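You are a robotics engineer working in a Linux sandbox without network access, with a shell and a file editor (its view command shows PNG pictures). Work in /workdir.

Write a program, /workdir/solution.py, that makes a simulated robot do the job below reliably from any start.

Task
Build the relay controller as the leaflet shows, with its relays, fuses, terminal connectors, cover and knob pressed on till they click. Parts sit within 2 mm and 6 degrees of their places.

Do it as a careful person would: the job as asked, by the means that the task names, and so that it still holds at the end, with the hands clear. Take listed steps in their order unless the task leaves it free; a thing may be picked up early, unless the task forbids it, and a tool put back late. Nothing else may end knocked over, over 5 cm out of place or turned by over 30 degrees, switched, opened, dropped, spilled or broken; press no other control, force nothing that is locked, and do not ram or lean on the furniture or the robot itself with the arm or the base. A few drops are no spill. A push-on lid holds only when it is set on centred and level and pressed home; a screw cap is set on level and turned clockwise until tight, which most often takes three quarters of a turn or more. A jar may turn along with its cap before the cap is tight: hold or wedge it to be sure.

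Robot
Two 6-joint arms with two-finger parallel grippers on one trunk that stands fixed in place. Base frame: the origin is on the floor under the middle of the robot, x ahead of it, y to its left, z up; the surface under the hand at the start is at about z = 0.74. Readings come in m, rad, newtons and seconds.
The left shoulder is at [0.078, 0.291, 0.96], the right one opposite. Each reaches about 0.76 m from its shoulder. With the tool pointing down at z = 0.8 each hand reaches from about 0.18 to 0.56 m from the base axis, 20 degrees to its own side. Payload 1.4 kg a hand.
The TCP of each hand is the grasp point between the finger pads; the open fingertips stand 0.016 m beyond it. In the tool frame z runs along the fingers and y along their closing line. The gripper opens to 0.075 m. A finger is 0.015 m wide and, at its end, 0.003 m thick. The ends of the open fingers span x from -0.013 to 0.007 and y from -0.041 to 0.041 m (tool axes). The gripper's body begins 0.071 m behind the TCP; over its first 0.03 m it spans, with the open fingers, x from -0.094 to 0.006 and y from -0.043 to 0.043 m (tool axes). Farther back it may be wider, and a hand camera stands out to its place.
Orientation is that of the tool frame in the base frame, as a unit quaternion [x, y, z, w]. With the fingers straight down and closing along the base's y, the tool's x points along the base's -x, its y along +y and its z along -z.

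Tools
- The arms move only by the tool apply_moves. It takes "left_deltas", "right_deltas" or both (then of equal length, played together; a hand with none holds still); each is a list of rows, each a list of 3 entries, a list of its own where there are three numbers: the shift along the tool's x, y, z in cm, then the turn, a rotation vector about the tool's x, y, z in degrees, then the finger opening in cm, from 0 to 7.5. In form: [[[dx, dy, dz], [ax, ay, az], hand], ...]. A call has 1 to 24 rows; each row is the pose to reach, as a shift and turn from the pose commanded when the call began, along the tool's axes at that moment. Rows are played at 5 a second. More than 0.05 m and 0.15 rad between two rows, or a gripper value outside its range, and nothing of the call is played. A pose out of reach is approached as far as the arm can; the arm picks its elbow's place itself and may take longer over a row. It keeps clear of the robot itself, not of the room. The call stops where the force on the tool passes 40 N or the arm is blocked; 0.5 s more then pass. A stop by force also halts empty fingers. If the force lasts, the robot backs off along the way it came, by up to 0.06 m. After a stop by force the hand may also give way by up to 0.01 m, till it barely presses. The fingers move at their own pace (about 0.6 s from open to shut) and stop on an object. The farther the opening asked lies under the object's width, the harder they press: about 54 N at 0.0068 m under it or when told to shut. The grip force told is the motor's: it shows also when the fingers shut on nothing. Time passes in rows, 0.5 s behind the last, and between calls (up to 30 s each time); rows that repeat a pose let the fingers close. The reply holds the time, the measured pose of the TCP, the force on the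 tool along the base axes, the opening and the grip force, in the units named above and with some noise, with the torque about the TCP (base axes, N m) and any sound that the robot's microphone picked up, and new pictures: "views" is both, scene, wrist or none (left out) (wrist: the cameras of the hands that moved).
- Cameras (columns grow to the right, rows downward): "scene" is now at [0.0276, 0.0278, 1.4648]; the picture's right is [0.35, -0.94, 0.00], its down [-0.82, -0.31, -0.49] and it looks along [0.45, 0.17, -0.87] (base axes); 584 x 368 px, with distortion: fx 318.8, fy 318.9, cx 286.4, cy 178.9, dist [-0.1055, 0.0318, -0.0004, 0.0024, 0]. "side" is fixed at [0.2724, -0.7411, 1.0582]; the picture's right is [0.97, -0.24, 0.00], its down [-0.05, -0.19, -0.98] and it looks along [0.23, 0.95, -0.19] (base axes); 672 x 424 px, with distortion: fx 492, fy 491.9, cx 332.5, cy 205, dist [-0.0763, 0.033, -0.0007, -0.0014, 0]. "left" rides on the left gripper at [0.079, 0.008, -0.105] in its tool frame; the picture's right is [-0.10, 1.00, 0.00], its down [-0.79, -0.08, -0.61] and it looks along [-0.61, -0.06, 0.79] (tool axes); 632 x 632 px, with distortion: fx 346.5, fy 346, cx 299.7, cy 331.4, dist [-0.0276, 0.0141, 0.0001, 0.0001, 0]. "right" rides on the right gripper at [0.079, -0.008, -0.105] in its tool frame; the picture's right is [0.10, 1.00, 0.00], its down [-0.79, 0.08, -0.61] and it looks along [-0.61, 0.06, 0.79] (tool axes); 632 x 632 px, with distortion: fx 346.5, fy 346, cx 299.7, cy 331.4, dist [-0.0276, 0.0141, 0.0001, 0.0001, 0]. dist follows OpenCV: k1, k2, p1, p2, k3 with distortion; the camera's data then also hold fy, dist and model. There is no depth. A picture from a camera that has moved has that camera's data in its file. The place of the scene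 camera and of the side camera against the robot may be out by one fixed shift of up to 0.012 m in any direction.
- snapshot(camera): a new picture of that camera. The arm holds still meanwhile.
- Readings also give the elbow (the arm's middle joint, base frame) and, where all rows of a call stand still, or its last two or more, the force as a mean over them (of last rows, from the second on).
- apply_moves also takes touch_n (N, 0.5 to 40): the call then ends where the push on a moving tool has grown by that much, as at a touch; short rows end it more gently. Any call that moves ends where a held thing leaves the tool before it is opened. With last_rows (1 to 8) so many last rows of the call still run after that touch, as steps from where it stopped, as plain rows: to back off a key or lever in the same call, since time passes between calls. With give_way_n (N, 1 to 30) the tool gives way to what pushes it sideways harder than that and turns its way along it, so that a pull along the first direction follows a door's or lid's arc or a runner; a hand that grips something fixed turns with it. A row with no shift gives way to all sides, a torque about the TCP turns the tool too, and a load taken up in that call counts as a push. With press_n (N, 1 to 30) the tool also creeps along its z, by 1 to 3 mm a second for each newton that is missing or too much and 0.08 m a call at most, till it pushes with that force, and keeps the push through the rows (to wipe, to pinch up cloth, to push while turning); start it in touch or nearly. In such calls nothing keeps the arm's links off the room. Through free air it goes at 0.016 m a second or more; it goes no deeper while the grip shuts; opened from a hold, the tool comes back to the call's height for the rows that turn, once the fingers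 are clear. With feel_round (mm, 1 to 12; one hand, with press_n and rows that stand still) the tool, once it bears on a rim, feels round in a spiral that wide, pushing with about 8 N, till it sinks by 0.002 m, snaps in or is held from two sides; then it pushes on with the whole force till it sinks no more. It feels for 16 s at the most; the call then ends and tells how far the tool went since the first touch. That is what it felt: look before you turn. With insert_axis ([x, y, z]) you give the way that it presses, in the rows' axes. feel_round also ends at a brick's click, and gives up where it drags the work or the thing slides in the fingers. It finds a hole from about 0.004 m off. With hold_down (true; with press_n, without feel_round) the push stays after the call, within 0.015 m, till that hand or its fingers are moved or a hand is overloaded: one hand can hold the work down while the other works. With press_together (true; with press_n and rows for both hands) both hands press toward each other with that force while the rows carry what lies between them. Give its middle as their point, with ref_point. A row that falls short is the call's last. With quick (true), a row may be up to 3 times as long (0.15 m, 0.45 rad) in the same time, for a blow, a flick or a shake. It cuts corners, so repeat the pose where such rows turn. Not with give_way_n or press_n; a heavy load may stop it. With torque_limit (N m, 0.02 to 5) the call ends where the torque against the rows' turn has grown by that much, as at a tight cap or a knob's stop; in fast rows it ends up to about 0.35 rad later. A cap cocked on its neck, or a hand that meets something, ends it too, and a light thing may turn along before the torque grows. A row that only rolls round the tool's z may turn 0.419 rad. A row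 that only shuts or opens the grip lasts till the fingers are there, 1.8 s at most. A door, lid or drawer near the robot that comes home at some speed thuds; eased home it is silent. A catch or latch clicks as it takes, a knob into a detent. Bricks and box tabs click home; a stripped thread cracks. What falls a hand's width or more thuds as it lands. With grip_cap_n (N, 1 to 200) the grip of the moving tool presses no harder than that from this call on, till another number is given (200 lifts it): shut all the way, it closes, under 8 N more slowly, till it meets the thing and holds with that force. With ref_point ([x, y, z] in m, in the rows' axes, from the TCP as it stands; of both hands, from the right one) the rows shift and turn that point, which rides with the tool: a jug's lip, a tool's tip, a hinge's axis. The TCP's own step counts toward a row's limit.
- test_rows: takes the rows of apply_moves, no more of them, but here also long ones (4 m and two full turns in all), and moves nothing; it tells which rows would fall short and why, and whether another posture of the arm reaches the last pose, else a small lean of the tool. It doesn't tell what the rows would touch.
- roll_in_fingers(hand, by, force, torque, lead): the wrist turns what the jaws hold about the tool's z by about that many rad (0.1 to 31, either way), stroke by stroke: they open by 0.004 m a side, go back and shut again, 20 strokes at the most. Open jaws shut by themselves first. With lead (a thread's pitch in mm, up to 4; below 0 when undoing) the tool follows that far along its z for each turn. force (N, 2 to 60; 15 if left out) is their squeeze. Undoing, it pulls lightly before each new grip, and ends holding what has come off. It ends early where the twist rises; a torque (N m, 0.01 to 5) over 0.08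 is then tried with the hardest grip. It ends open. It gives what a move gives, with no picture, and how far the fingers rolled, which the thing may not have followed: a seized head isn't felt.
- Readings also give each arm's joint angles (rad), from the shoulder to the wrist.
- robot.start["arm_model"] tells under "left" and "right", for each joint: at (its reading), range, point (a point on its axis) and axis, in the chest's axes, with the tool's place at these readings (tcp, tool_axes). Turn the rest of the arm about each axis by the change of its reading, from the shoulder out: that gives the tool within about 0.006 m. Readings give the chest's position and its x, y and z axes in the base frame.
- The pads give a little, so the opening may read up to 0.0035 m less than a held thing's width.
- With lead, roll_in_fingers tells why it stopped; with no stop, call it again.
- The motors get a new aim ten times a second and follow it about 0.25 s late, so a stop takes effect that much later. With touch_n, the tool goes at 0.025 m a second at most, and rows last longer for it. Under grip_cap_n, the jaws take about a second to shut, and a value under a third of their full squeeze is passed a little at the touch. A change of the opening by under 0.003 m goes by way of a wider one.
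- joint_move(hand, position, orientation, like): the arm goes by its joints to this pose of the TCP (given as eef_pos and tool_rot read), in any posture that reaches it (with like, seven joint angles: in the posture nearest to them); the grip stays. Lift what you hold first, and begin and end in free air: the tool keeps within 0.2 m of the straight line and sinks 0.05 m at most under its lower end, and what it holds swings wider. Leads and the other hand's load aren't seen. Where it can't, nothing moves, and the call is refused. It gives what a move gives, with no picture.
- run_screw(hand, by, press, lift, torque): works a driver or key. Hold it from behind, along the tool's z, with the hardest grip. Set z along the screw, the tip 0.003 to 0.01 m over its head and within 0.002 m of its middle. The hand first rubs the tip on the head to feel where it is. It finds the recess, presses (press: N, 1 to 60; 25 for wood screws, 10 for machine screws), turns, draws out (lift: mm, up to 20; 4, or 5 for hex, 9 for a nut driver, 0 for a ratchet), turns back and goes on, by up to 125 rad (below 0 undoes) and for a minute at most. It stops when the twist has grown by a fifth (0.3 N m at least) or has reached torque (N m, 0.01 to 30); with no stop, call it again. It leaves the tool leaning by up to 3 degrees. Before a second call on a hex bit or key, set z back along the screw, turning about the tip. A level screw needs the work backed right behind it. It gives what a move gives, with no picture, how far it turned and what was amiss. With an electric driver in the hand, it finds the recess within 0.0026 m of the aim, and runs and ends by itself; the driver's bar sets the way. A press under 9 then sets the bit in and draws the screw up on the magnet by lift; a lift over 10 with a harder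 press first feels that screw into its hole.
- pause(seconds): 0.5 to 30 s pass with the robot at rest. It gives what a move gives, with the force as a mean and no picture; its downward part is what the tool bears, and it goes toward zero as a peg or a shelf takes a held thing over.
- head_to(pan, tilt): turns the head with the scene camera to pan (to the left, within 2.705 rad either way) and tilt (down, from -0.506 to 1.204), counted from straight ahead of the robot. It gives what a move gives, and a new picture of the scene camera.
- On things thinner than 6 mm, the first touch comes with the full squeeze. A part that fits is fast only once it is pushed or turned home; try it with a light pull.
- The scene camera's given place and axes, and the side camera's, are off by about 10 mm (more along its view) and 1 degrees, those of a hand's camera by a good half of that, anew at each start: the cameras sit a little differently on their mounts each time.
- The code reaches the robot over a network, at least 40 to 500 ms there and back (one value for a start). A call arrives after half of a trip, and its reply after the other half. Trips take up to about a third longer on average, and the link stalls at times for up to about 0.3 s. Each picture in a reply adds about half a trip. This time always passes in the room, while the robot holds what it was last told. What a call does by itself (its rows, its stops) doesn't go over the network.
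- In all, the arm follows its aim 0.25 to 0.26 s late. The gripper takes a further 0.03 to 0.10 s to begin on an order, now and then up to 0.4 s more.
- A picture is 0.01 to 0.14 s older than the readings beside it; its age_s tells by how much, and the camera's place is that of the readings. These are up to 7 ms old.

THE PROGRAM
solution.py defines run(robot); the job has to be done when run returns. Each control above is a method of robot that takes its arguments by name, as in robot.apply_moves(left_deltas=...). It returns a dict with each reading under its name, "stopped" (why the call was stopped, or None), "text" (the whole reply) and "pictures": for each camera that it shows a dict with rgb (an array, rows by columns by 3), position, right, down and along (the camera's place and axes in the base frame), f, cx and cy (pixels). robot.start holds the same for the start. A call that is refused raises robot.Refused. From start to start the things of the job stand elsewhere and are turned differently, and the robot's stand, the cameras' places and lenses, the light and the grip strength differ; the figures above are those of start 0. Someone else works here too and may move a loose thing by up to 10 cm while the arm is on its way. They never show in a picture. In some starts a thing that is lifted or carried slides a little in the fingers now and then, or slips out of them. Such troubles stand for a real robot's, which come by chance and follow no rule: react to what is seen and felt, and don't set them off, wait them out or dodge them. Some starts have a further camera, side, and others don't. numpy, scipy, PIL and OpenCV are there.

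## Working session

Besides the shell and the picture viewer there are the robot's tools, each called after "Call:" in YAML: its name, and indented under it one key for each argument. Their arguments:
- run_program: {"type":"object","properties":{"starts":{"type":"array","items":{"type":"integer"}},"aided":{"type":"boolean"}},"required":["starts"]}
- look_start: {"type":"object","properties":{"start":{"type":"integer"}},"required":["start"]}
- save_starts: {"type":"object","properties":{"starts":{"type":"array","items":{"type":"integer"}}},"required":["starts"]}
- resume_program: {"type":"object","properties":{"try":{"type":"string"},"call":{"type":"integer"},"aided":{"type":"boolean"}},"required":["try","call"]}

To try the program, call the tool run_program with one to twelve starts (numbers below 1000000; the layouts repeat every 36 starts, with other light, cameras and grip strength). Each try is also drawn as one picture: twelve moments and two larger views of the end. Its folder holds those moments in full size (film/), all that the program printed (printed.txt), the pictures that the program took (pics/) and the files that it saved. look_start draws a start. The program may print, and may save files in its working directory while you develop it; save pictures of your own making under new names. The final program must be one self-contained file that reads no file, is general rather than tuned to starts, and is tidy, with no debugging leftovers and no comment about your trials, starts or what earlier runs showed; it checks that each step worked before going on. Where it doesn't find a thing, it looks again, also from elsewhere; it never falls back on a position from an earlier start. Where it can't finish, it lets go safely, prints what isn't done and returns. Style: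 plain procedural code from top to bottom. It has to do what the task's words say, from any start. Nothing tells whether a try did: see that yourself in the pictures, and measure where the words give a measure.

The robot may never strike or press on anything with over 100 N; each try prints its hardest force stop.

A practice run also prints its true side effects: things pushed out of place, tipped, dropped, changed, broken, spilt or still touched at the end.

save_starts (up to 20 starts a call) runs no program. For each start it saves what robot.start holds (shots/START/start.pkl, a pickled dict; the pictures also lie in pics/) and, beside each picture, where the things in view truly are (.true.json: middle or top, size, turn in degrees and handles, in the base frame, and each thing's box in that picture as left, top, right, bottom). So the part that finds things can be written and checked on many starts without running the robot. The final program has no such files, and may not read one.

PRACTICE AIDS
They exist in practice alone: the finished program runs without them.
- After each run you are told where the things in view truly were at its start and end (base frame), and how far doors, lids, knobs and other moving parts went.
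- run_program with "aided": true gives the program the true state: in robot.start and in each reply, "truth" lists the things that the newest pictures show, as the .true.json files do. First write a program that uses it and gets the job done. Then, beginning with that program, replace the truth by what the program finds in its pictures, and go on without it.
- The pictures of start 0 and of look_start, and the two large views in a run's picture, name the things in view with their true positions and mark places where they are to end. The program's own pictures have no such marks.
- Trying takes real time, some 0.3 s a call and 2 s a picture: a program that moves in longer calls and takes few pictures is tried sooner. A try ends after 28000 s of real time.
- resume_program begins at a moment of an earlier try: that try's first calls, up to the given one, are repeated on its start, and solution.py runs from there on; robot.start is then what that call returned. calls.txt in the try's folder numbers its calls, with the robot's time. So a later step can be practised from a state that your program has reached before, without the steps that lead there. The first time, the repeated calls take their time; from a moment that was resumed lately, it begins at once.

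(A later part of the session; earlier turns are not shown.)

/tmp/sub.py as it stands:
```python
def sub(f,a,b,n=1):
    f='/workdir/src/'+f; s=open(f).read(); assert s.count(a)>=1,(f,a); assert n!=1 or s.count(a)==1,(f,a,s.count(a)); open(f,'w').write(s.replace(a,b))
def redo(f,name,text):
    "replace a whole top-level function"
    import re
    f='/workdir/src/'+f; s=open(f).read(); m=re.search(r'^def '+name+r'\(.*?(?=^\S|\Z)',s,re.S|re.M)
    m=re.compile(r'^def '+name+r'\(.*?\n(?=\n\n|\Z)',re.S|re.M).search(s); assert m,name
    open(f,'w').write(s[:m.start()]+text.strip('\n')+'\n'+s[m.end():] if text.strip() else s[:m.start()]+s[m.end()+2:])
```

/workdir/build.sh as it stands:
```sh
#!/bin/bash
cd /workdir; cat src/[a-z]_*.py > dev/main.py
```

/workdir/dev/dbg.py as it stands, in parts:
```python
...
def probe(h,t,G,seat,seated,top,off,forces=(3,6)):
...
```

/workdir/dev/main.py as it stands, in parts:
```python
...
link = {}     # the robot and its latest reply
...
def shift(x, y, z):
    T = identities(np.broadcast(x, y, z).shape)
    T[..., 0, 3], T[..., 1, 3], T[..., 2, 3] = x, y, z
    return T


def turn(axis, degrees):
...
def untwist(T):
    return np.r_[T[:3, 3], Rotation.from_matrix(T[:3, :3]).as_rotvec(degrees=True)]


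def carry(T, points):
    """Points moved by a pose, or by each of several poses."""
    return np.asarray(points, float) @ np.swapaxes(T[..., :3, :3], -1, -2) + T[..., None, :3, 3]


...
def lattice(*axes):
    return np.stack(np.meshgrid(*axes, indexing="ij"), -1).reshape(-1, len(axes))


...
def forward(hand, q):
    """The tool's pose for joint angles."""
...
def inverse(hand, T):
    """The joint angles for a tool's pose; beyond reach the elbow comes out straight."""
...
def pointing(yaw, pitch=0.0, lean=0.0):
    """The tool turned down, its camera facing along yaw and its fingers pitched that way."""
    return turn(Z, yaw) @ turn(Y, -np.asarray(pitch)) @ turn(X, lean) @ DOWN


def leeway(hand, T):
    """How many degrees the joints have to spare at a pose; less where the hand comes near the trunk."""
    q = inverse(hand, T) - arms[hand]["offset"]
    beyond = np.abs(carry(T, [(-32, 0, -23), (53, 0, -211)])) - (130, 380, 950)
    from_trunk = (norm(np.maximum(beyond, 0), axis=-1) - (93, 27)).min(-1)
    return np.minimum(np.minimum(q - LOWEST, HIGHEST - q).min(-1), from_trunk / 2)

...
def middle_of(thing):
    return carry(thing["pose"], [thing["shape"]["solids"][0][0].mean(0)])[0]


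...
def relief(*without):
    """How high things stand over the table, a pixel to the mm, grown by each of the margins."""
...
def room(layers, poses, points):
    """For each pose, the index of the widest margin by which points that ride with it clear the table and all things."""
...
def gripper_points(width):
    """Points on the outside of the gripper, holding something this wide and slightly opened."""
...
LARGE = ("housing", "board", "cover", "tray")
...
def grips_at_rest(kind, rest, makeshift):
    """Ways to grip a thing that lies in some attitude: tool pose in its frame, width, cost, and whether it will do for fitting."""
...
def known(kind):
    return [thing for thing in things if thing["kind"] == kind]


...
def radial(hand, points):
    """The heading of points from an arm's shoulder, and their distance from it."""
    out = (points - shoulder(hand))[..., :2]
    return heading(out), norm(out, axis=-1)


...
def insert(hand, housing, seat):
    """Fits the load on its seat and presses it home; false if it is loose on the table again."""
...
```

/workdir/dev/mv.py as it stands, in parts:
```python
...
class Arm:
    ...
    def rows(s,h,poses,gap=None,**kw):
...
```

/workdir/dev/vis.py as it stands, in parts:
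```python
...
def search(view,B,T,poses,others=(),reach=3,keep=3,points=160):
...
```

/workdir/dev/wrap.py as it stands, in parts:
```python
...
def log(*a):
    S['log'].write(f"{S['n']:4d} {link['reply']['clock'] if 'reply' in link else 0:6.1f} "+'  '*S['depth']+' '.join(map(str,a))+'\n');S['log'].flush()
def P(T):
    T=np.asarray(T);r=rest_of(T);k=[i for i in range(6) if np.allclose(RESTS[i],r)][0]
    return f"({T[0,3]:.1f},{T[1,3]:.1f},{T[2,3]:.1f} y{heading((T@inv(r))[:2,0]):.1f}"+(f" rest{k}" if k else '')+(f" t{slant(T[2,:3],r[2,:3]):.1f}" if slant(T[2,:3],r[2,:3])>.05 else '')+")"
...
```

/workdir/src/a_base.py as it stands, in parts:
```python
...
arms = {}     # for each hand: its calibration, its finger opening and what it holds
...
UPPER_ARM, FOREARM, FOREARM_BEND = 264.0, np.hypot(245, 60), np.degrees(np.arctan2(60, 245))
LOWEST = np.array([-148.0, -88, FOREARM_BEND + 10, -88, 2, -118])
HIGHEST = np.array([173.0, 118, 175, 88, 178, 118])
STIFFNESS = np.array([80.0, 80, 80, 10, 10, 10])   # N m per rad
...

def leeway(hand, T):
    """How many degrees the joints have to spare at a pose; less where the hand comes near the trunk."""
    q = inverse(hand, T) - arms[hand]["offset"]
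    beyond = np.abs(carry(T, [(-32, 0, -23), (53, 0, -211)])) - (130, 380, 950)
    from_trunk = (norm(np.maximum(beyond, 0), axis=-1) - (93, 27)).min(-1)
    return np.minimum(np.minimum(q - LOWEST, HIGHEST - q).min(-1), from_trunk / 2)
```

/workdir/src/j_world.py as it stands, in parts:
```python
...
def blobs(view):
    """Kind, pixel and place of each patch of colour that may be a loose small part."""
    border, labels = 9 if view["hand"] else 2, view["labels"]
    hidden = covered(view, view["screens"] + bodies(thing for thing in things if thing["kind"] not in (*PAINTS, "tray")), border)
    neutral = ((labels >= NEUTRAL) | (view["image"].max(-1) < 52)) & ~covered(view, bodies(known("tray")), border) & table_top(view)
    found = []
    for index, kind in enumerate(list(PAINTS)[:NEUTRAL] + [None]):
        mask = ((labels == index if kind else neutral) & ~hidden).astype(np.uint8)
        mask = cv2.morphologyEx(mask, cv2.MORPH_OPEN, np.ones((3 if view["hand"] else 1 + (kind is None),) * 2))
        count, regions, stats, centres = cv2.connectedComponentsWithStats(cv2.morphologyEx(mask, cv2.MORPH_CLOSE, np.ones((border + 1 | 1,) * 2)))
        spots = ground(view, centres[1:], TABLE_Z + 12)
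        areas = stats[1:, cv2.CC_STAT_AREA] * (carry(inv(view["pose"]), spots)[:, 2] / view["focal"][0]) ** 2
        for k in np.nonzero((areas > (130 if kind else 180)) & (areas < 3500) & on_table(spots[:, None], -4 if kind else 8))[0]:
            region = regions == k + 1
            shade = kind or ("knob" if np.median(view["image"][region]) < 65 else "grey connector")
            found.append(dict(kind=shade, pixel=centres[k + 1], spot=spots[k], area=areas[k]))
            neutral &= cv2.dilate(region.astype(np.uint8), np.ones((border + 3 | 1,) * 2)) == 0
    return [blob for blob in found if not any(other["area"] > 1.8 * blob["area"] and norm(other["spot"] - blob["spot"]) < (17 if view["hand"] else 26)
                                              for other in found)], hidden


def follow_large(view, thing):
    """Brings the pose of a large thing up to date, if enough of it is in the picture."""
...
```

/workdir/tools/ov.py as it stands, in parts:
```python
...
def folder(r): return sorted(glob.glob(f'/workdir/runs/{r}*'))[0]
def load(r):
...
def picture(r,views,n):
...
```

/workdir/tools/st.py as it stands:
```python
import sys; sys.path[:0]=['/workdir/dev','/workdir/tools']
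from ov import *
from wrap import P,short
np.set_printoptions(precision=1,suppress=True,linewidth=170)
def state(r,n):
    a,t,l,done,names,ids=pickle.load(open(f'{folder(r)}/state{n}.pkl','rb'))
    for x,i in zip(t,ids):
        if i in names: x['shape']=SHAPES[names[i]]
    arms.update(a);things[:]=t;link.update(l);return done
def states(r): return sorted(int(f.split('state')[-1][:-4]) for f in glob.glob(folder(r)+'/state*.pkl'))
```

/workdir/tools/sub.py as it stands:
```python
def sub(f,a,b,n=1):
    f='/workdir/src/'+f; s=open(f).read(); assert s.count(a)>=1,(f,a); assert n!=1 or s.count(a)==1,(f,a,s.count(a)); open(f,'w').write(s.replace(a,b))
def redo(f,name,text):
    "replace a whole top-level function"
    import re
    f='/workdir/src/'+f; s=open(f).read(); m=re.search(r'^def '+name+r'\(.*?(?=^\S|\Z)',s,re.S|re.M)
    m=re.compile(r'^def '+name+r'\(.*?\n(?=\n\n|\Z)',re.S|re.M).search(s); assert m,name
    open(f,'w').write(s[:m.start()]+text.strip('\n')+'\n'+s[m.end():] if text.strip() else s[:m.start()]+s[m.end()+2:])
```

```bash
cd /workdir && export OMP_NUM_THREADS=1 && cat > tools/b4.py <<'E'
import sys; sys.path[:0]=['/workdir/dev','/workdir/tools']
from st import *
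import re,collections
D=pickle.load(open('/workdir/runs/035_start148/probe.pkl','rb'));arms['left']={'offset':np.zeros(6)}
why=collections.Counter();good=[];bad=[]
for P_,t in D:
    m=re.search(r'fall short: row ([\d, ]+) \(row (\d+): ([^;]*);',t)
    if not m: why[t[:30]]+=1;good+=list(P_);continue
    why[m[3]]+=1;rows=np.array([int(x) for x in m[1].split(',')])-1
    if 'body' not in m[3]: continue
    first=rows[0]
    good+=[P_[k] for k in range(len(P_)) if k not in rows]
    if first>0: bad.append(P_[first])
    elif len(rows)<len(P_): pass
good=np.array(good);bad=np.array(bad)
if __name__=='__main__':
    print(why,len(good),len(bad));lb=leeway('left',bad);print(np.sort(lb));print((leeway('left',good)<0).mean())
    for T in bad[lb>2]: print(inverse('left',T),T[:3,3])
E
python tools/b4.py
```

```text
Counter({"the arm would meet the robot's body": 406, 'every row is in reach': 37, 'joint 6 at its end (1 is at the shoulder)': 7}) 6684 341
[-46.5 -46.5 -46.5 -46.5 -46.5 -46.5 -46.5 -46.5 -46.5 -46.5 -46.5 -46.5 -46.5 -46.5 -46.5 -46.4 -46.3 -45.5 -43.5 -42.5 -42.  -41.7 -41.1 -40.9 -40.8 -40.4 -40.2 -39.9
 -39.7 -39.  -38.8 -38.6 -37.8 -37.8 -37.6 -34.1 -33.8 -32.3 -31.6 -30.6 -30.5 -30.2 -29.4 -29.1 -28.  -27.2 -27.1 -27.  -26.7 -26.5 -26.  -25.7 -25.6 -25.6 -25.3 -25.
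 -24.8 -24.4 -24.3 -24.3 -24.2 -23.9 -23.8 -23.8 -23.5 -23.4 -23.3 -23.3 -23.2 -23.1 -22.8 -22.6 -22.5 -22.  -21.9 -21.9 -21.4 -21.3 -20.8 -20.8 -20.8 -20.1 -19.2 -19.1
 -19.1 -18.8 -18.7 -18.6 -18.5 -18.2 -18.2 -18.  -17.9 -17.7 -17.1 -16.7 -16.7 -16.  -16.  -15.8 -15.8 -15.7 -15.5 -15.  -14.8 -14.6 -14.3 -14.1 -14.1 -14.  -13.8 -13.5
 -13.5 -13.5 -13.5 -13.5 -13.5 -13.3 -13.2 -13.2 -12.9 -12.8 -12.7 -12.7 -12.7 -12.6 -12.1 -12.  -12.  -11.9 -11.8 -11.8 -11.5 -11.3 -11.3 -11.1 -11.1 -11.  -10.6 -10.5
 -10.4 -10.4 -10.3 -10.1  -9.9  -9.8  -9.7  -9.6  -9.6  -9.5  -9.4  -9.2  -9.2  -9.   -8.9  -8.9  -8.5  -8.2  -8.2  -7.7  -7.7  -7.5  -7.4  -7.1  -7.1  -7.1  -7.   -6.9
  -6.5  -6.4  -6.2  -6.1  -6.   -6.   -5.9  -5.9  -5.8  -5.8  -5.6  -5.5  -5.5  -5.2  -5.1  -5.1  -4.9  -4.7  -4.6  -4.5  -4.3  -4.3  -4.2  -4.2  -4.2  -3.8  -3.8  -3.8
  -3.7  -3.5  -3.2  -2.9  -2.8  -2.7  -2.6  -2.6  -2.5  -2.4  -2.4  -2.4  -2.4  -2.2  -2.2  -2.1  -2.   -2.   -1.9  -1.9  -1.8  -1.8  -1.7  -1.7  -1.6  -1.6  -1.6  -1.6
  -1.5  -1.5  -1.4  -1.3  -1.3  -1.3  -1.1  -1.1  -1.   -0.8  -0.6  -0.5  -0.5  -0.4  -0.4  -0.3  -0.3  -0.3  -0.2  -0.2  -0.2  -0.2   0.    0.1   0.2   0.3   0.4   0.4
   0.4   0.5   0.5   0.6   0.7   1.    1.1   1.2   1.3   1.3   1.3   1.4   1.4   1.4   1.6   1.8   1.9   1.9   2.1   2.1   2.2   2.5   2.6   2.6   2.7   2.9   2.9   3.
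   3.1   3.1   3.2   3.2   3.3   3.3   3.5   3.6   3.7   3.8   3.8   3.8   4.    4.1   4.1   4.1   4.5   4.6   4.6   4.8   5.1   5.3   5.4   5.6   5.7   5.9   5.9   5.9
   5.9   6.1   6.2   6.2   6.4   6.5   6.6   6.6   7.3   7.4   7.4   8.3   8.6   8.8   9.6   9.9  10.   10.3  11.   11.1  11.2  11.3  11.6  12.2  12.4  13.4  13.5  14.
  14.5  15.1  17.3  23.   24.2]
0.20676241771394374
[ 62.5  36.3 108.6  70.6 116.1 -31.7] [241.3 155.2 855. ]
[ 49.5  31.6 136.7  40.4 123.5 -45.1] [243.9 266.2 800.3]
[-35.1   0.7 155.7  34.   48.   74.6] [251.9 260.1 858.9]
[ -6.1  -3.1 157.   26.1  90.   96.7] [236.2 274.8 789.5]
[-60.   17.  142.9  33.3  48.7  70.4] [274.3 388.9 839.2]
[-35.4   6.2 152.4  17.7 101.4  72.3] [224.2 407.  770.2]
[ 20.7   5.6 153.5  20.9  90.  -26.1] [207.  265.3 774.7]
[-46.7  12.9 145.9  21.2  90.   59.9] [225.8 420.6 770.1]
[ 31.   -1.7 151.7  29.3 102.   86.9] [215.9 196.7 795.7]
[-36.5   6.9 163.4  -2.7  46.4 -72.4] [260.4 343.2 769.5]
[-26.2   6.6 152.5  20.9  90.   35.7] [213.1 346.6 774.2]
[  1.7 -26.  147.3  48.2  95.8  28.7] [210.8 291.5 876.4]
[-29.9 -29.  159.6  24.7  85.6  -9.5] [217.  383.8 840.1]
[-52.8  -2.1 142.8  39.4  90.   86.6] [221.7 440.2 831.9]
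[ 24.8  -3.9 154.9  21.2  80.9 -49.2] [224.2 231.3 792.9]
[-60.   45.8 125.3  41.8  60.5  37.3] [233.8 390.6 757.5]
[-23.9  -6.5 169.1  -8.   43.  -57. ] [273.7 289.  802.5]
[-63.6  29.2 154.2  -0.1  47.1  85.1] [270.6 397.3 776.6]
[ 41.9   9.5 140.3  30.2  90.   87.6] [207.1 109.1 798.3]
[-49.1   5.9 142.3  31.9  90.  102.9] [247.7 451.2 805.7]
[ -5.3  10.7 169.  -16.4 132.4  66. ] [229.4 398.6 755. ]
[ 15.6  -4.5 155.   29.5  90.  -90.2] [238.  296.1 799. ]
[ 39.  -25.6 154.5  26.1  90.6   1.4] [212.8 177.3 854.5]
[ -5.4  -2.8 145.3  37.5  90.   -2.2] [219.1 316.8 825.4]
[-35.6  -9.1 156.3  -7.4  67.7 -24.2] [316.5 426.4 841.8]
[ 39.7   3.9 143.6  37.3 101.  -65.9] [246.  238.1 821.4]
[-34.4  13.6 142.2  30.8 114.2 105.9] [225.8 449.2 774.6]
[-34.8   3.9 142.4  38.5 114.6 101.4] [216.8 445.6 809.6]
[-43.7  17.4 144.4  18.2  90.   30.7] [216.3 418.3 757.3]
[-24.9   4.8 151.7  23.5  90.  -73.3] [207.5 415.  781.8]
[-14.5  -4.1 153.6  30.5  90.   60.3] [220.  301.9 802.2]
[ 42.2  12.1 144.7  28.9 100.6 -61.8] [242.2 227.7 789.4]
[ 49.2  18.5 134.6  27.   90.   96.9] [205.6  64.4 778.8]
[-11.7  -1.7 151.9  29.8  90.   -2.2] [198.7 330.5 800.6]
[ 42.6  20.1 148.6  32.2 128.5 -58.4] [246.8 308.9 818.6]
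[  42.6  -11.8  166.2   14.3  131.8 -106.7] [282.7 288.8 859.1]
[ -7.6  -7.4 146.4  41.   90.   18.5] [210.9 306.  835.8]
[-38.4 -50.3 158.3  27.9  80.  -10.1] [232.9 410.1 908. ]
[-38.7  -0.5 149.9  19.4 112.5  62.7] [215.4 459.9 801.5]
[-68.1   6.9 149.1  27.4  38.1 -94.2] [230.2 444.1 811.8]
[-54.6  -8.9 163.3 -12.8  64.4 -28.7] [250.  476.  818.8]
[-51.6  -3.9 162.9   5.   70.6 -48.9] [194.  430.4 775.8]
[ 19.6   9.9 152.5  19.2  78.1 -97.6] [247.2 242.  758.8]
[ 44.2  10.4 137.4  32.2  90.   -4.4] [209.2 159.4 803.8]
[-35.5 -49.6 160.4  25.4  78.5 -11.7] [239.9 398.3 897.9]
[-40.4 -11.7 157.   14.8 105.5  36.4] [202.9 447.  812.2]
[ 48.9  21.7 137.6  20.6  90.  -59.7] [245.  145.5 756.5]
[ 21.6  -1.5 146.2  35.4  90.    6.8] [206.8 236.3 818.3]
[-35.4   5.  148.4   1.7  88.2  -3.8] [279.8 453.3 794.2]
[ 42.9  15.  141.2  25.9 101.8 100.2] [230.8 130.  769.1]
[ 27.2  11.2 152.4  16.4  90.  -26.8] [210.3 245.  760.3]
[-57.1   7.  170.1 -42.8  61.8 -24.8] [253.9 485.  791.4]
[  9.    1.4 155.2  23.4  90.  -29. ] [202.  299.2 782.5]
[ 19.1 -27.5 144.8  37.7  89.2  -1.6] [253.4 232.  898.5]
[ 10.8 -10.7 157.3  27.   79.8 -57.4] [218.4 277.1 802.3]
[   0.7   -2.4  157.4   25.    90.  -110.6] [242.9 338.9 786.7]
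[ 36.2  19.5 149.8  30.8 128.9 -59.8] [244.4 331.2 818. ]
[-61.6 -10.1 159.   22.3  45.7 -77.5] [219.2 414.3 819.1]
[ 46.8  20.4 128.9  28.9 114.9  85.6] [283.1 107.  784.1]
[-49.9  11.  145.7  22.5 102.   86.1] [209.9 465.1 771.9]
[ 45.8  19.6 139.1  21.3  90.  -92.4] [269.5 147.8 761.9]
[-63.6  17.3 139.7  33.   83.3  33.8] [176.1 434.9 783.5]
[-14.   15.  169.7 -12.   47.5 100.9] [248.2 198.1 800.8]
[  4.8 -46.5 152.   35.1 113.7  26. ] [262.4 332.5 928.2]
[-53.1  -2.5 142.2  40.3  90.   62.1] [206.4 430.3 835.2]
[ 19.7  -1.2 155.2  26.7 102.  -86.5] [246.3 315.8 802.2]
[ 22.8 -16.7 158.4  21.   71.7 -45. ] [222.4 207.3 817.8]
[ 26.6 -10.1 155.5  23.1  86.9 -14.7] [212.1 226.3 808. ]
[ 58.4  18.7 130.1   8.2  80.  -22.3] [227.3   4.  794. ]
[-54.4  -4.6 141.1  43.6  90.   64.3] [204.  432.9 846.6]
[-11.7 -26.2 162.3  19.   87.8  -4.7] [234.8 333.5 825.3]
```

```bash
cd /workdir && export OMP_NUM_THREADS=1 && cat > tools/b5.py <<'E'
from b4 import *
from scipy.optimize import minimize
def wrist4(q):
    return (shift(60,300,960)@turn(Z,-q[:,0])@shift(20,0,0)@turn(Y,q[:,1])@shift(0,0,264)@turn(Y,q[:,2])@shift(-60,0,245))[:,:3,3]
extra=forward('left',np.array([[75.6,50.4,92.2,21.2,127.4,-107.5],[69.4,48.5,106.5,27,132.7,-78.9],[6.4,-9,144.8,28.9,91.9,0.3]]))
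bad2=np.concatenate([bad,extra]);G=good[::2]
qb,qg=inverse('left',bad2),inverse('left',G);wb,wg=wrist4(qb),wrist4(qg)
def clear(v,T,w,K):
    S=v[4:4+3*K].reshape(K,3);pts=np.concatenate([carry(T,np.c_[S[:,0],0*S[:,0],S[:,1]]),w[:,None]],1)
    return (norm(np.maximum(np.abs(pts)-v[:3],0),axis=-1)-np.r_[S[:,2],v[3]]).min(1)
for init in([(-30,-90,90),(80,-115,50),(0,0,60)],[(-30,-90,90),(80,-115,50),(0,0,60),(-44,-190,60)],[(-30,-40,100),(60,-120,60)]):
    K=len(init);v=np.r_[100,380,1000,70,np.ravel(init)].astype(float)
    for s in(15,6,3):
        f=lambda v:np.r_[3*np.sqrt(np.logaddexp(0,clear(v,bad2,wb,K)/s+1)),np.sqrt(np.logaddexp(0,-clear(v,G,wg,K)/s-1))*.35]
        v=least_squares(f,v,max_nfev=60,x_scale=20).x
    cb,cg=clear(v,bad2,wb,K),clear(v,G,wg,K);print(v.round(),np.sort(cb)[-8:],cb[-3:],np.percentile(cb,[10,50]),(cg<0).mean(),(cg<np.sort(cb)[-3]).mean())
E
cd tools && python b5.py
```

```text
[ 239.  463.  992. -203.  -20.  -64.   11.  -22. -154.   15.   57.  -49.  -74.] [-8.3 -7.2 -6.7 -5.7 -5.2 -4.9 -0.5  0.7] [-14.6 -14.6   0.7] [-14.6 -11.1] 0.42309994015559543 0.39736684619988033
[ 192.  424.  933.   22.  -19.  -97.   58.   41. -169.   14.    3.   -6.   12. -173. -198.  -40.] [-5.1 -2.4 -2.4 -0.8  5.  14.9 16.1 22.6] [-16.7 -16.7  16.1] [-43.9 -24.3] 0.3372232196289647 0.44165170556552963
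[  192.   420.   937. -6960.     3.   -10.    12.   -15.  -113.    65.] [-4.  -3.6 -1.4  0.   2.3  3.2 11.2 17.2] [-29.9 -13.6   3.2] [-49.1 -26.2] 0.3473967684021544 0.36714542190305205
```

```bash
cd /workdir && export OMP_NUM_THREADS=1 && cat > tools/b5.py <<'E'
from b4 import *
def links(q):
    e=shift(60,300,960)@turn(Z,-q[:,0])@shift(20,0,0)@turn(Y,q[:,1])@shift(0,0,264);w=e@turn(Y,q[:,2])@shift(-60,0,245)
    return w[:,:3,3]
extra=forward('left',np.array([[75.6,50.4,92.2,21.2,127.4,-107.5],[69.4,48.5,106.5,27,132.7,-78.9],[6.4,-9,144.8,28.9,91.9,0.3]]))
bad2=np.concatenate([bad,extra]);G=good[::3]
qb,qg=inverse('left',bad2),inverse('left',G);wb,wg=links(qb),links(qg);K=3
def clear(v,T,w):
    S=v[13:].reshape(K,3);pts=np.concatenate([carry(T,np.c_[S[:,0],0*S[:,0],S[:,1]]),w[:,None]],1);out=[]
    for c,h in v[:12].reshape(2,2,3):
        d=np.abs(pts-c)-h;out.append(norm(np.maximum(d,0),axis=-1)+np.minimum(d.max(-1),0)-np.r_[S[:,2],v[12]])
    return np.min(out,(0,2))
rng=np.random.default_rng(int(sys.argv[1]));res=[]
for k in range(14):
    v=np.r_[0,0,800,100,130,400, 60,300,930,60,60,40, 50, -30,-90,70, 80,-115,30, 0,-10,40]+rng.normal(0,20,22)
    for s in(15,5):
        f=lambda v:np.r_[(clear(v,bad2,wb)+4)/s,np.minimum(0,clear(v,G,wg))/s*.7]
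        r=least_squares(f,v,max_nfev=25,x_scale=20,loss='soft_l1');v=r.x
    res.append((r.cost,v))
for c,v in sorted(res,key=lambda x:x[0])[:2]:
    cb,cg=clear(v,bad2,wb),clear(v,G,wg);print(round(c),v.round(),np.percentile(cb,[1,10,50,90,97,99,100]),cb[-3:],(cg<0).mean())
E
cd tools && (timeout 250 python b5.py 1 & timeout 250 python b5.py 2; wait)
```

```text
455 [-708.  165.  830.  970.  133.  446.  191.  -51.  818.  146.  632.  250. -124.  -31.  -86. -116.   69.  -92. -137.  -35.    6. -136.] [-24.5 -12.4  -0.7  11.7  22.4  31.2  52.1] [10.6 -5.3 -0.4] 0.10771992818671454
465 [  172.  -457.   830.   238.   868.   334. -1471.   294.   904.  1893.   359.   249.  -209.   -29.  -114.  -195.    63.   -60.  -233.   -16.     5.  -233.] [-27.2 -13.   -1.3  13.8  25.4  31.4  39.5] [ -0.7 -10.1   7.4] 0.07989228007181329
356 [ 183. -275.  768.  130.  992.  492. -197.  260.  886.  546.  306.  172. -121.  -30.  -80. -123.   74.  -55. -158.    7.   25. -161.] [-20.1 -10.1  -1.6  12.   20.8  24.4  52.7] [ 9.1  0.5 -4.2] 0.11535008976660682
397 [ 231.   87.  775.   66.  323.  406. -546.  294.  884.  824.  216.  134.  -61.  -28. -105.  -59.   54.  -12. -111.  -27.   42. -100.] [-21.2 -12.5  -1.9  10.9  21.4  30.6  45. ] [ 2.5  1.9 14.9] 0.10861759425493717
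```

```bash
cd /workdir && export OMP_NUM_THREADS=1 && cat > tools/b5.py <<'E'
from b4 import *
extra=forward('left',np.array([[75.6,50.4,92.2,21.2,127.4,-107.5],[69.4,48.5,106.5,27,132.7,-78.9],[6.4,-9,144.8,28.9,91.9,0.3]]))
bad2=np.concatenate([bad,extra,extra]);lb,lg=leeway('left',bad2),leeway('left',good)
B,G=bad2[lb>-1],good[lg>0];print(len(B),len(G))
def d(T,p,box=(130,380,950)): return norm(np.maximum(np.abs(carry(T,[p])[:,0])-box,0),axis=-1)
for it in range(3):
    best=[]
    feats=[(tuple(p),d(B,p),d(G,p)) for p in lattice([-100,-70,-44,-20,0,40,80],[0],[-240,-200,-166,-120,-80,-40,0])]
    feats+=[('q3',-inverse('left',B)[:,2],-inverse('left',G)[:,2])]
    for n,b,g in feats:
        for r in np.unique(b.round()+1): best.append(((b<r).sum()-0.07*(g<r).sum(),n,r,(b<r).sum(),(g<r).sum(),b,g))
    s=max(best,key=lambda x:x[0]);print(s[:5]);B,G=B[s[5]>=s[2]],G[s[6]>=s[2]];print(len(B),len(G))
for T in B: print(inverse('left',T),T[:3,3],leeway('left',T))
print(carry(extra,[(-44,0,-166.5),(-44,0,-200)]))
E
cd tools && python b5.py
```

```text
114 5302
(np.float64(59.3), (np.int64(-44), np.int64(0), np.int64(-120)), np.float64(111.0), np.int64(88), np.int64(410))
26 4892
(np.float64(2.7399999999999998), (np.int64(-20), np.int64(0), np.int64(0)), np.float64(80.0), np.int64(4), np.int64(18))
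22 4874
(np.float64(2.2699999999999996), (np.int64(80), np.int64(0), np.int64(-120)), np.float64(12.0), np.int64(5), np.int64(39))
17 4835
[-46.7  12.9 145.9  21.2  90.   59.9] [225.8 420.6 770.1] 9.575215020329097
[-60.   45.8 125.3  41.8  60.5  37.3] [233.8 390.6 757.5] 5.850328782539407
[-49.1   5.9 142.3  31.9  90.  102.9] [247.7 451.2 805.7] 15.060439733502506
[-35.6  -9.1 156.3  -7.4  67.7 -24.2] [316.5 426.4 841.8] 4.6452182053056745
[-34.4  13.6 142.2  30.8 114.2 105.9] [225.8 449.2 774.6] 11.15875096673497
[-43.7  17.4 144.4  18.2  90.   30.7] [216.3 418.3 757.3] 12.182764831318849
[-38.7  -0.5 149.9  19.4 112.5  62.7] [215.4 459.9 801.5] 17.2893478709372
[  2.5 -19.8 136.6  63.2  90.    8.8] [192.4 287.5 911. ] 0.6110045397637407
[-35.4   5.  148.4   1.7  88.2  -3.8] [279.8 453.3 794.2] 3.990658557590848
[ 19.1 -27.5 144.8  37.7  89.2  -1.6] [253.4 232.  898.5] 24.19950615560728
[ 43.   22.2 132.5  37.2  91.7  -8.2] [204.2 180.9 782.4] 1.8293889601604292
[ 46.8  20.4 128.9  28.9 114.9  85.6] [283.1 107.  784.1] 9.923228787954507
[-49.9  11.  145.7  22.5 102.   86.1] [209.9 465.1 771.9] 13.509003064763384
[ 30.5   7.6 158.5 -10.4  83.9 -13.3] [255.9 175.8 761.2] 1.0467916095881264
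[-63.6  17.3 139.7  33.   83.3  33.8] [176.1 434.9 783.5] 3.2689986985075095
[  6.4  -9.  144.8  28.9  91.9   0.3] [272.8 281.5 843.4] 30.19999999999996
[  6.4  -9.  144.8  28.9  91.9   0.3] [272.8 281.5 843.4] 30.19999999999996
[[[ 169.6 -126.7  899. ]
  [ 148.  -124.6  924.6]]

 [[ 191.3  -49.2  864.3]
  [ 170.3  -58.   888.9]]

 [[ 270.7  276.4 1015.6]
  [ 261.8  276.2 1047.9]]]
```

```bash
cd /workdir && export OMP_NUM_THREADS=1 && python - <<'E'
import sys;sys.path.insert(0,'tools')
from sub import *
sub('a_base.py','''LOWEST = np.array([-148.0, -88, FOREARM_BEND + 10, -88, 2, -118])
HIGHEST = np.array([173.0, 118, 175, 88, 178, 118])''','''LOWEST = np.array([-148.0, -88, 32, -82, 6, -117])
HIGHEST = np.array([173.0, 118, 175, 84, 174, 117])''')
redo('a_base.py','leeway','''
def leeway(hand, T):
    """How many degrees the joints have to spare at a pose; less where the hand comes near the trunk or the upper arm."""
    q = inverse(hand, T) - arms[hand]["offset"]
    beyond = np.abs(carry(T, [(-32, 0, -23), (-44, 0, -120), (53, 0, -211)])) - (130, 380, 950)
    from_trunk = (norm(np.maximum(beyond, 0), axis=-1) - (93, 111, 27)).min(-1)
    stretched, folded = 71 + 0.2 * q[..., 2] - q[..., 3], 148 + q[..., 1] - q[..., 2]
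    return np.min([np.minimum(q - LOWEST, HIGHEST - q).min(-1), from_trunk / 2, stretched, folded], axis=0)
''')
E
./build.sh; for s in 148 151 175 171 144; do python tools/lg.py 032_start$s | grep "fuse:" | cut -c1-900; done; cat tools/plantest.py
```

```text
#344 646s mount yellow fuse: iy.86 [l29 c51] TAK348 .71 APP358 .71 .83 .82 ENG364 .77(0.0,-1.0,0°,z8.0) .75(0.1,0.0,-0°,z6.0) PRE375 HEARD: SNAP [0.8 1.3 19.8] .81 lift=0.44
#381 718s mount red fuse: ir.80 [l29 c120 via 544,446,744 y-120 rest1] TAK384 .73 PUT392 .48 ir.96 ik.76 [l29 c51] TAK405 .74 APP413 .74 .85 .86 ENG419 .80(-0.0,-1.0,0°,z8.0) .78(-0.0,0.1,-0°,z6.4) PRE432 HEARD: SNAP [1.  0.4 17.3] .85 lift=0.01
#328 654s mount yellow fuse: ig.79 iy.94 [l29 c56] TAK331 .82 APP339 .75 .82 .81 ENG344 .77(-4.3,-0.2,-0°,z8.0) .76(0.2,-0.3,0°,z5.9) PRE357 HEARD: SNAP [0.5 -1.4 18.8] .75 lift=1.48
#363 720s mount red fuse: ir.95 [l29 c90 via 529,490,744 y0 rest2] TAK366 .74 PUT374 .52 ir.94 [l29 c51] TAK387 .71 APP395 .75 .82 .83 ENG401 .77(-4.4,-1.6,0°,z8.0) .78(0.1,-0.2,0°,z5.5) PRE415 .74(0.0,-0.2,0°,z2.8) .75 lift=2.87 PUSH_HOME LEFT@424 .78 HEARD: SNAP [0. -0.5 22.4] .79 lift=1.16
#335 635s mount yellow fuse: ✗338 iy.01 ✗340 iy.88 [l29 c85 via 407,660,744 y-30 rest2] TAK342 .71 PUT350 .59 iy.79 [l29 c51] TAK364 .68 APP372 .75 .78 .71 ENG379 .67(0.2,0.3,-0°,z8.0) .67(0.1,-0.0,-0°,z5.9) PRE390 .66(0.1,0.1,-0°,z4.6) .69 lift=3.76 PUSH_HOME LEFT@399 .77 HEARD: SNAP [0.5 -0.7 19.2] .77 lift=0.98
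#410 770s mount red fuse: ir.37 ✗413 ir.43 [r29 c94 via 283,123,744 y90 rest1] TAK415 .64 PUT426 .19 ir.96 ig.74 [l29 c52] TAK440 .79 APP448 .75 .77 .76 ENG454 .73(-3.0,-0.6,-0°,z8.0) .71(-0.4,0.2,0°,z5.3) PRE465 HEARD: SNAP [2.4 0.7 18.4] .69 lift=1.36
#257 470s mount yellow fuse: iy.04 ✗260 iy.00 ✗262 ✗264 iy.87 ig.91 [r29 c87 via 331,118,740 y180] TAK268 .82 PUT276 RIGHT HAND OUT OF REACH, APPROACHED AS FAR AS THE ARM CAN: "ROW 9 (ROW 9: THE ARM WOULD ME .75 RIGHT HAND OUT OF REACH, APPROACHED AS FAR AS THE ARM CAN: "ROW 2 (ROW 2: THE ARM WOULD ME RIGHT HAND OUT OF REACH, APPROACHED AS FAR AS THE ARM CAN: "ROW 4 (ROW 4: THE ARM WOULD ME iy.84 [l29 c83 via 289,622,744 y180 rest1] TAK293 .76 PUT301 .67 iy.85 iy.08 [l29 c56] TAK313 .68 APP321 .75 .81 .82 ENG327 .74(0.5,0.6,-0°,z8.0) .75(0.4,0.4,0°,z6.8) PRE340 .72(0.3,0.4,-0°,z5.6) ✗345 .73(0.8,0.6,-0°,z8.0) .72(0.8,0.6,0°,z8.2) .71(0.8,0.6,0°,z8.3) .72(0.8,0.6,-0°,z8.4) .72(0.8,0.6,0°,z8.6) .73(0.8,0.6,0°,z8.6) .72(0.8,0.6,0°,z8.6) .72(0.9,0.6,0°,z8.8) .73(0.8,0.6,0°,z8.6) ✗378 APP379 .75 .16 .19 ✗385 SET_ASIDE_LOAD LEFT@385 PUT385 .37 ✗398 ✗401 ✗403 ✗407 ✗409 ✗413 ✗415
#259 502s mount yellow fuse: ✗262 iy.96 [r29 c115 via 352,-210,744 y120 rest1] TAK264 .73 PUT274 .64 iy.97 [l29 c83 via 355,358,740 y90] TAK289 .72 PUT297 .75 iy.94 [l29 c86 via 355,358,740 y-90] TAK312 .82 PUT320 .74 iy.94 [l29 c86 via 355,358,740 y90] TAK333 .83 PUT341 .75 iy.93 [l29 c117 via 424,338,744 y60 rest2] TAK355 .76 PUT363 .64 iy.90 [l29 c85 via 355,358,740 y-90] TAK377 .83 PUT385 .75 iy.94 [l29 c116 via 424,338,744 y-120 rest1] TAK398 .76 PUT406 .65 iy.92 [l29 c85 via 355,358,740 y90] TAK420 .80 PUT428 .75 iy.94 [l29 c86 via 355,358,740 y-90] TAK442 .83 PUT450 .75 iy.94 [l29 c85 via 355,358,740 y90] TAK466 .83 PUT474 .75 iy.93 [l29 c87 via 355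,358,740 y-90] TAK488 .83 PUT496 .74 iy.93 [l29 c86 via 355,358,740 y-90] TAK512 .83 PUT520 .74
import sys;sys.path.insert(0,'/workdir/dev')
from dbg import *
import lay
def world(s,rng):
    things.clear();tr=lay.things(s)
    for h in SIDE: arms[h]=dict(offset=np.zeros(6))
    for t in from_truth(tr):
        k=t['kind'];sh=t['shape']
        if t['tilt']>30:
            hgt=2*(t['centre'][2]-740);ext=sh['high']-sh['low']
            rest=RESTS[rng.integers(1,3) if abs(hgt-ext[0])<abs(hgt-ext[1])+.5 or 'fuse' in k else rng.integers(3,5)]
            t['pose']=resting(sh,turn(Z,heading(t['pose'][:2,0])+90*rng.integers(4))@rest,t['centre'],740)
        elif k in PAINTS: t['pose'][2,3]=max(740,t['centre'][2]-sh['high'][2]/2-.6)
        things.append(t)
    far=max(t['centre'][0] for t in things);lf=[t for t in tr if t['name']=='leaflet']
    c=np.array(lf[0]['centre'])*1000 if lf else np.array([far+140,200,0]);things.append(dict(kind='leaflet',shape=shape_of([slab(0,0,45,175,(0,260),WHITE)],50),pose=shift(c[0],c[1],740)))
    ty=first('tray')['centre'];link['table']=ConvexHull(lattice([ty[0]-220,ty[0]+500],[ty[1]-270,ty[1]+850])).equations
def trial(s,verbose=False):
    rng=np.random.default_rng(s);world(s,rng);t0=time.time();log=[];moves=0
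    def bring(t,goals,gc,fitting=True):
        nonlocal moves
        tag=''
        for i in range(5):
            p=plan(t,goals,gc,fitting)
            if p is None:
                gs=np.array([g[0] for g in grips_at_rest(t['kind'],rest_of(t['pose']),True)]);lw=max(leeway(h,t['pose']@gs).max() for h in SIDE)
                log.append(f"FAIL {t['kind']} at {t['pose'][:2,3].round()} z{t['pose'][2,2]:.0f} yaw{heading(t['pose'][:2,0]):.0f} lee{lw:.0f} '{tag}'");t['pose']=goals[0];return False
            T=t['pose']@p['grip'];tag+=f"{p['hand'][0]}{slant(T[:3,2],-UP):.0f}"+('L' if abs(T[2,1])>.1 else '')+('' if p['margins'].min()>=3 else '!')+(f"[{p['cost']:.0f}]" if i==0 and p['cost']>150 else '');t['pose']=p['target'];moves+=1
            if p['goal'] is not None: log.append(t['kind'][:3]+':'+tag);return True
        log.append('LOOP '+t['kind'])
    H=first('housing');sites,c=best_sites(H);here=site_costs(H,H['pose'][None])[0];log.append(f'site {c[0]:.0f} {here:.0f}')
    if c[0]>1e3: return print(s,'NO SITE')
    site=sites[0] if here>c[0]+20 else H['pose']
    for t in list(things):
        if t is not H and distance_to_zone(site,outskirts(t))==0:
            g=free_places(t,relief(t),[rest_of(t['pose'])],lambda sp:distance_to_zone(site,np.c_[sp,0*sp[:,0]][:,None])>np.ptp(t['shape']['corners'],axis=0).max()/2+20);log.append('CLEAR');bring(t,g,norm(g[:,:2,3]-(330,250),axis=1)/30,False)
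    if here>c[0]+20: bring(H,site[None],c[:1],False)
    for step in STEPS:
        for kind,seats in step:
            ts=[t for t in things if t['kind']==kind]
            if not ts: continue
            t=min(ts,key=lambda t:norm(t['pose'][:2,3]-H['pose'][:2,3]));bring(t,H['pose']@seats,np.zeros(len(seats)))
            things[:]=[x for x in things if x is not t];H['shape']=joined(H['shape'],t['shape'],seats[0])
    print(s,moves,f'{time.time()-t0:.0f}s',' '.join(l for l in log if verbose or any(c in l for c in 'FL![') or 'site' in l),flush=True)
if __name__=='__main__':
    for s in sys.argv[1:]: trial(int(s),len(sys.argv)<4)
```

```bash
cd /workdir && export OMP_NUM_THREADS=1 && python tools/lg.py 032_start144 | grep "place_housing" | cut -c1-900;  python tools/lg.py 032_start144 30 110 -v | grep "plan\|best_sites\|put\|let_go\|= <hous" | cut -c1-200; python tools/lg.py 032_start163 | tail -4 | cut -c1-1200
```

```text
#41 92s place_housing: [l10 c101] TAK44 .69 PUT52 .74
44 = <housing (642.0,57.8,740.0 y-89.5)>
44 best_sites  -> [array(8, 4, 4) [23.9 29.6 40.5 76.2 76.2 76.2 76.2 76.3]]
44 plan <housing (642.0,57.8,740.0 y-89.5)> -> [left w10 grip[-25.1 -25.1 -87.4]@[-85.   -4.2  21.1] ->(425.3,555.8,740.0 y-40.0) cost 101 goal 2 margins [10 10]]
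52 put left (425.3,555.8,740.0 y-40.0)
61 let_go  -> <housing (428.6,558.7,742.7 y-39.5 t1.0)>
64 = <housing (430.4,556.3,740.0 y-39.6)>
64 best_sites  -> [array(8, 4, 4) [32.4 33.4 45.8 76.3 76.4 76.5 76.6 76.9]]
64 = <housing (430.4,556.3,740.0 y-39.6)>
66 plan <board (434.1,335.9,741.6 y-98.4)> -> [left w34 grip[0. 0. 0.]@[-0.7  0.  18.7] ->(430.5,555.1,750.6 y-39.4) cost 37 goal 0 margins [10  6]]
#218 412s mount relay: ir.93 ig.96 [l14 c86 via 367,598,740 y90] TAK221 .73 PUT229 .83 ir.98 iy.05 [l29 c35] TAK242 .80 APP250 .52 .78 .74 ENG256 .75(-2.0,-0.9,-0°,z6.0) .73(0.1,0.2,-0°,z5.5) .73(0.3,0.1,-0°,z5.0) PRE271 HEARD: SNAP [0.8 -0.4 17.2] .76 lift=1.11
#277 521s mount relay: ig.00 ir.91 [r29 c79 via 415,34,740 y-120] TAK282 .57 PUT290 .55 ig.80 ir.68 [l29 c35] TAK305 .84 APP313 .77 .77 .76 ENG319 .77(-1.5,2.2,-1°,z6.0) .77(-0.1,0.0,0°,z5.6) .77(0.5,0.0,0°,z4.9) PRE333 HEARD: SNAP [-0.2 -1.3 17.7] .76 lift=1.10
#339 646s mount yellow fuse: ✗342 ✗344 iy.87 ig.97 [l29 c116 via 403,184,744 y90 rest2] TAK346 .72 PUT354 .60 ir.88 iy.89 [r29 c109 via 391,-62,740 y90] TAK367 .82 PUT377 .74 iy.91 [l29 c88 via 379,166,740 y90] TAK395 .82 PUT403 .75 iy.80 [r29 c83 via 391,10,740 y-30] TAK418 .81 PUT428 .75 iy.97 [l29 c83 via 379,166,740 y60] TAK447 .64 PUT455 .75 iy.94 [l29 c116 via 448,290,744 y-120 rest1] TAK468 .71 PUT476 .60 iy.89 [l29 c82 via 379,166,740 y-120] TAK490 .82 PUT498 .75 iy.94 [r29 c84 via 391,-2,740 y150] TAK512 .82 PUT522 .75 iy.96 [l29 c83 via 379,166,740 y60] TAK542 .62 PUT550 .75 iy.94 iy.06 [l29 c86 via 379,286,740 y90] TAK563 .82 PUT571 .74 iy.96 [l29 c116 via 391,3,744 y90 rest1] TAK584 .75 PUT592 .64 ir.85 iy.92 [l29 c83 via 403,154,740 y90] TAK605 .84 PUT613 .75
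#624 1258s withdraw: END cpu 67
```

```bash
cd /workdir && export OMP_NUM_THREADS=1 && cat > /tmp/t.py <<'E'
import sys; sys.path[:0]=['/workdir/dev','/workdir/tools']
from st import *
for r,n in (('032_start144',259),('032_start163',339)):
    state(r,n);H=known('housing')[0];print(r,P(H['pose']),radial('left',H['pose'][:3,3]),arms['left']['offset'])
    T=H['pose']@shift(20,0,27)@pointing(180,FUSE_PITCH)@shift(0,0,-16);print(inverse('left',T),leeway('left',T))
    seats=H['pose']@STEPS[2][0][1];L=relief()
    for rest in RESTS[:3]:
      for g,w,c,f in grips_at_rest('yellow fuse',rest,False):
        if f:
            for s in seats: T=s@g;print('  ',untwist(inv(DOWN)@g)[3:],inverse('left',T),leeway('left',T).round(),room(L,T[None],gripper_points(w)))
    print([(t['kind'],middle_of(t)[:2].round().tolist()) for t in things if t['kind'] in PAINTS])
E
python /tmp/t.py
```

```text
032_start144 (415.3,542.1,740.0 y-36.6) (np.float64(34.272870995191504), np.float64(429.9447748038815)) [ 0.5 -0.2  0.2 -2.1 -0.  -1. ]
[-52.8  51.8  97.1  30.6  47.   90.8] 25.17723462342977
   [0. 0. 0.] [-26.7  50.8  77.2  52.   90.  -63.3] 30.0 [3]
   [0. 0. 0.] [-37.3  44.3  89.4  46.3  90.  106.1] 10.0 [0]
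   [ 0. 43.  0.] [-15.4  92.6  13.8 103.5 122.5 -43.1] -32.0 [3]
   [ 0. 43.  0.] [-52.8  51.6  97.1  30.7  47.   90.9] 25.0 [0]
   [  0.   0. 180.] [-37.3  44.3  89.4  46.3  90.  106.1] 10.0 [0]
   [  0.   0. 180.] [-26.7  50.8  77.2  52.   90.  -63.3] 30.0 [3]
   [-66.    0.  167.5] [-52.8  51.6  97.1  30.7  47.   90.9] 25.0 [0]
   [-66.    0.  167.5] [-15.4  92.6  13.8 103.5 122.5 -43.1] -32.0 [3]
[('grey connector', [353.0, 32.0]), ('yellow fuse', [351.0, -51.0]), ('red fuse', [506.0, 56.0]), ('knob', [601.0, 210.0]), ('green connector', [351.0, 138.0]), ('green connector', [412.0, -48.0]), ('green connector', [479.0, 150.0]), ('orange connector', [618.0, -96.0]), ('orange connector', [299.0, 594.0]), ('yellow fuse', [295.0, -36.0]), ('knob', [900.0, 356.0])]
032_start163 (407.4,409.9,740.0 y94.0) (np.float64(17.554378979894956), np.float64(364.400038910506)) [-1.6  0.3 -0.1  0.6 -0.2  0.1]
[  4.2  46.5 108.9  32.2 132.4 -78.8] 38.122667835509304
   [0. 0. 0.] [-26.8  37.1 102.4  40.5  90.   67.3] 44.0 [3]
   [0. 0. 0.] [-13.9  32.9 109.8  37.3  90.  -99.9] 17.0 [0]
   [ 0. 43.  0.] [-40.5  65.9  69.3  73.8  56.7  44.7] 11.0 [0]
   [ 0. 43.  0.] [  4.2  46.3 109.   32.4 132.5 -78.8] 38.0 [0]
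   [  0.   0. 180.] [-13.9  32.9 109.8  37.3  90.  -99.9] 17.0 [0]
   [  0.   0. 180.] [-26.8  37.1 102.4  40.5  90.   67.3] 44.0 [3]
   [-66.    0.  167.5] [  4.2  46.3 109.   32.4 132.5 -78.8] 38.0 [0]
   [-66.    0.  167.5] [-40.5  65.9  69.3  73.8  56.7  44.7] 11.0 [0]
[('red fuse', [383.0, 81.0]), ('grey connector', [450.0, 88.0]), ('yellow fuse', [408.0, 253.0]), ('green connector', [500.0, -236.0]), ('green connector', [488.0, 245.0]), ('knob', [462.0, 184.0]), ('orange connector', [700.0, -111.0]), ('green connector', [714.0, 40.0]), ('orange connector', [329.0, 443.0]), ('yellow fuse', [332.0, 292.0]), ('yellow fuse', [326.0, 544.0]), ('grey connector', [567.0, -190.0])]
```

```bash
cd /workdir && export OMP_NUM_THREADS=1 && python - <<'E'
import sys;sys.path.insert(0,'tools')
from sub import *
sub('j_world.py','''        areas = stats[1:, cv2.CC_STAT_AREA] * (carry(inv(view["pose"]), spots)[:, 2] / view["focal"][0]) ** 2
''','''        scales = carry(inv(view["pose"]), spots)[:, 2] / view["focal"][0]
        areas = stats[1:, cv2.CC_STAT_AREA] * scales ** 2
''')
sub('j_world.py','''            found.append(dict(kind=shade, pixel=centres[k + 1], spot=spots[k], area=areas[k]))''','''            girth = (2 * cv2.distanceTransform(region.astype(np.uint8), cv2.DIST_L2, 3).max() - 1) * scales[k]
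            found.append(dict(kind=shade, pixel=centres[k + 1], spot=spots[k], area=areas[k], girth=girth))''')
E
./build.sh; cat > tools/blobtest.py <<'E'
import sys; sys.path[:0]=['/workdir/dev','/workdir/tools']
from st import *
import re
rows=[]
for r in sys.argv[1:]:
    views,fits=load(r);S=states(r)
    ns=[int(m[1]) for l in open(folder(r)+'/log.txt') if (m:=re.search(r'notice view(\d+)',l))]
    for n in ns:
        tr=views[n][2]
        if not tr or n<S[0]-2: continue
        state(r,max([s for s in S if s<=n] or S[:1]));v=picture(r,views,n)
        for t in things:
            if t['kind'] in LARGE: follow_large(v,t)
        C=np.array([t.get('middle') or t.get('top') for t in tr])[:,:2]*1000
        for b in blobs(v)[0]:
            d=norm(C-b['spot'][:2],axis=1);k=d.argmin();edge=-(b['spot'][:2]@link['table'][:,:2].T+link['table'][:,2]).max()
            ok=d[k]<48 and b['kind'].split()[-1] in tr[k]['name'] and (len(b['kind'].split())==1 or b['kind'].split()[0] in tr[k]['name']) or any(dd<48 and all(w in t['name'] for w in b['kind'].split()) for dd,t in zip(d,tr))
            rows.append((r,n,v['hand'],b['kind'],ok,b['spot'][:2].round(),round(b['area']),round(b['girth'],1),round(edge),b['pixel'].round()))
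pickle.dump(rows,open(f'/tmp/blobs{sys.argv[1]}.pkl','wb'))
E
python - <<'E'
import sys; sys.path[:0]=['/workdir/dev','/workdir/tools']
from st import *
v,f=load('032_start163');print([x[2][0] for x in v.values() if x[2]][0])
E
(python tools/blobtest.py 032_start{144,148,151,154} & python tools/blobtest.py 032_start{163,171,175}; wait)
```

```text
{'name': 'grey controller housing', 'centre': [0.57, 0.17, 0.751], 'size': [0.18, 0.108, 0.022], 'yaw': -90.0, 'tilt': 0, 'foot_top_z': [0.74, 0.762]}Traceback (most recent call last):
  File "/workdir/tools/blobtest.py", line 14, in <module>
    C=np.array([t.get('middle') or t.get('top') for t in tr])[:,:2]*1000
      ~~~~~~~~~~~~~~~~~~~~~~~~~~~~~~~~~~~~~~~~~~~~~~~~~~~~~~~^^^^^^
IndexError: too many indices for array: array is 1-dimensional, but 2 were indexed
Traceback (most recent call last):
  File "/workdir/tools/blobtest.py", line 14, in <module>
    C=np.array([t.get('middle') or t.get('top') for t in tr])[:,:2]*1000
      ~~~~~~~~~~~~~~~~~~~~~~~~~~~~~~~~~~~~~~~~~~~~~~~~~~~~~~~^^^^^^
IndexError: too many indices for array: array is 1-dimensional, but 2 were indexed
```

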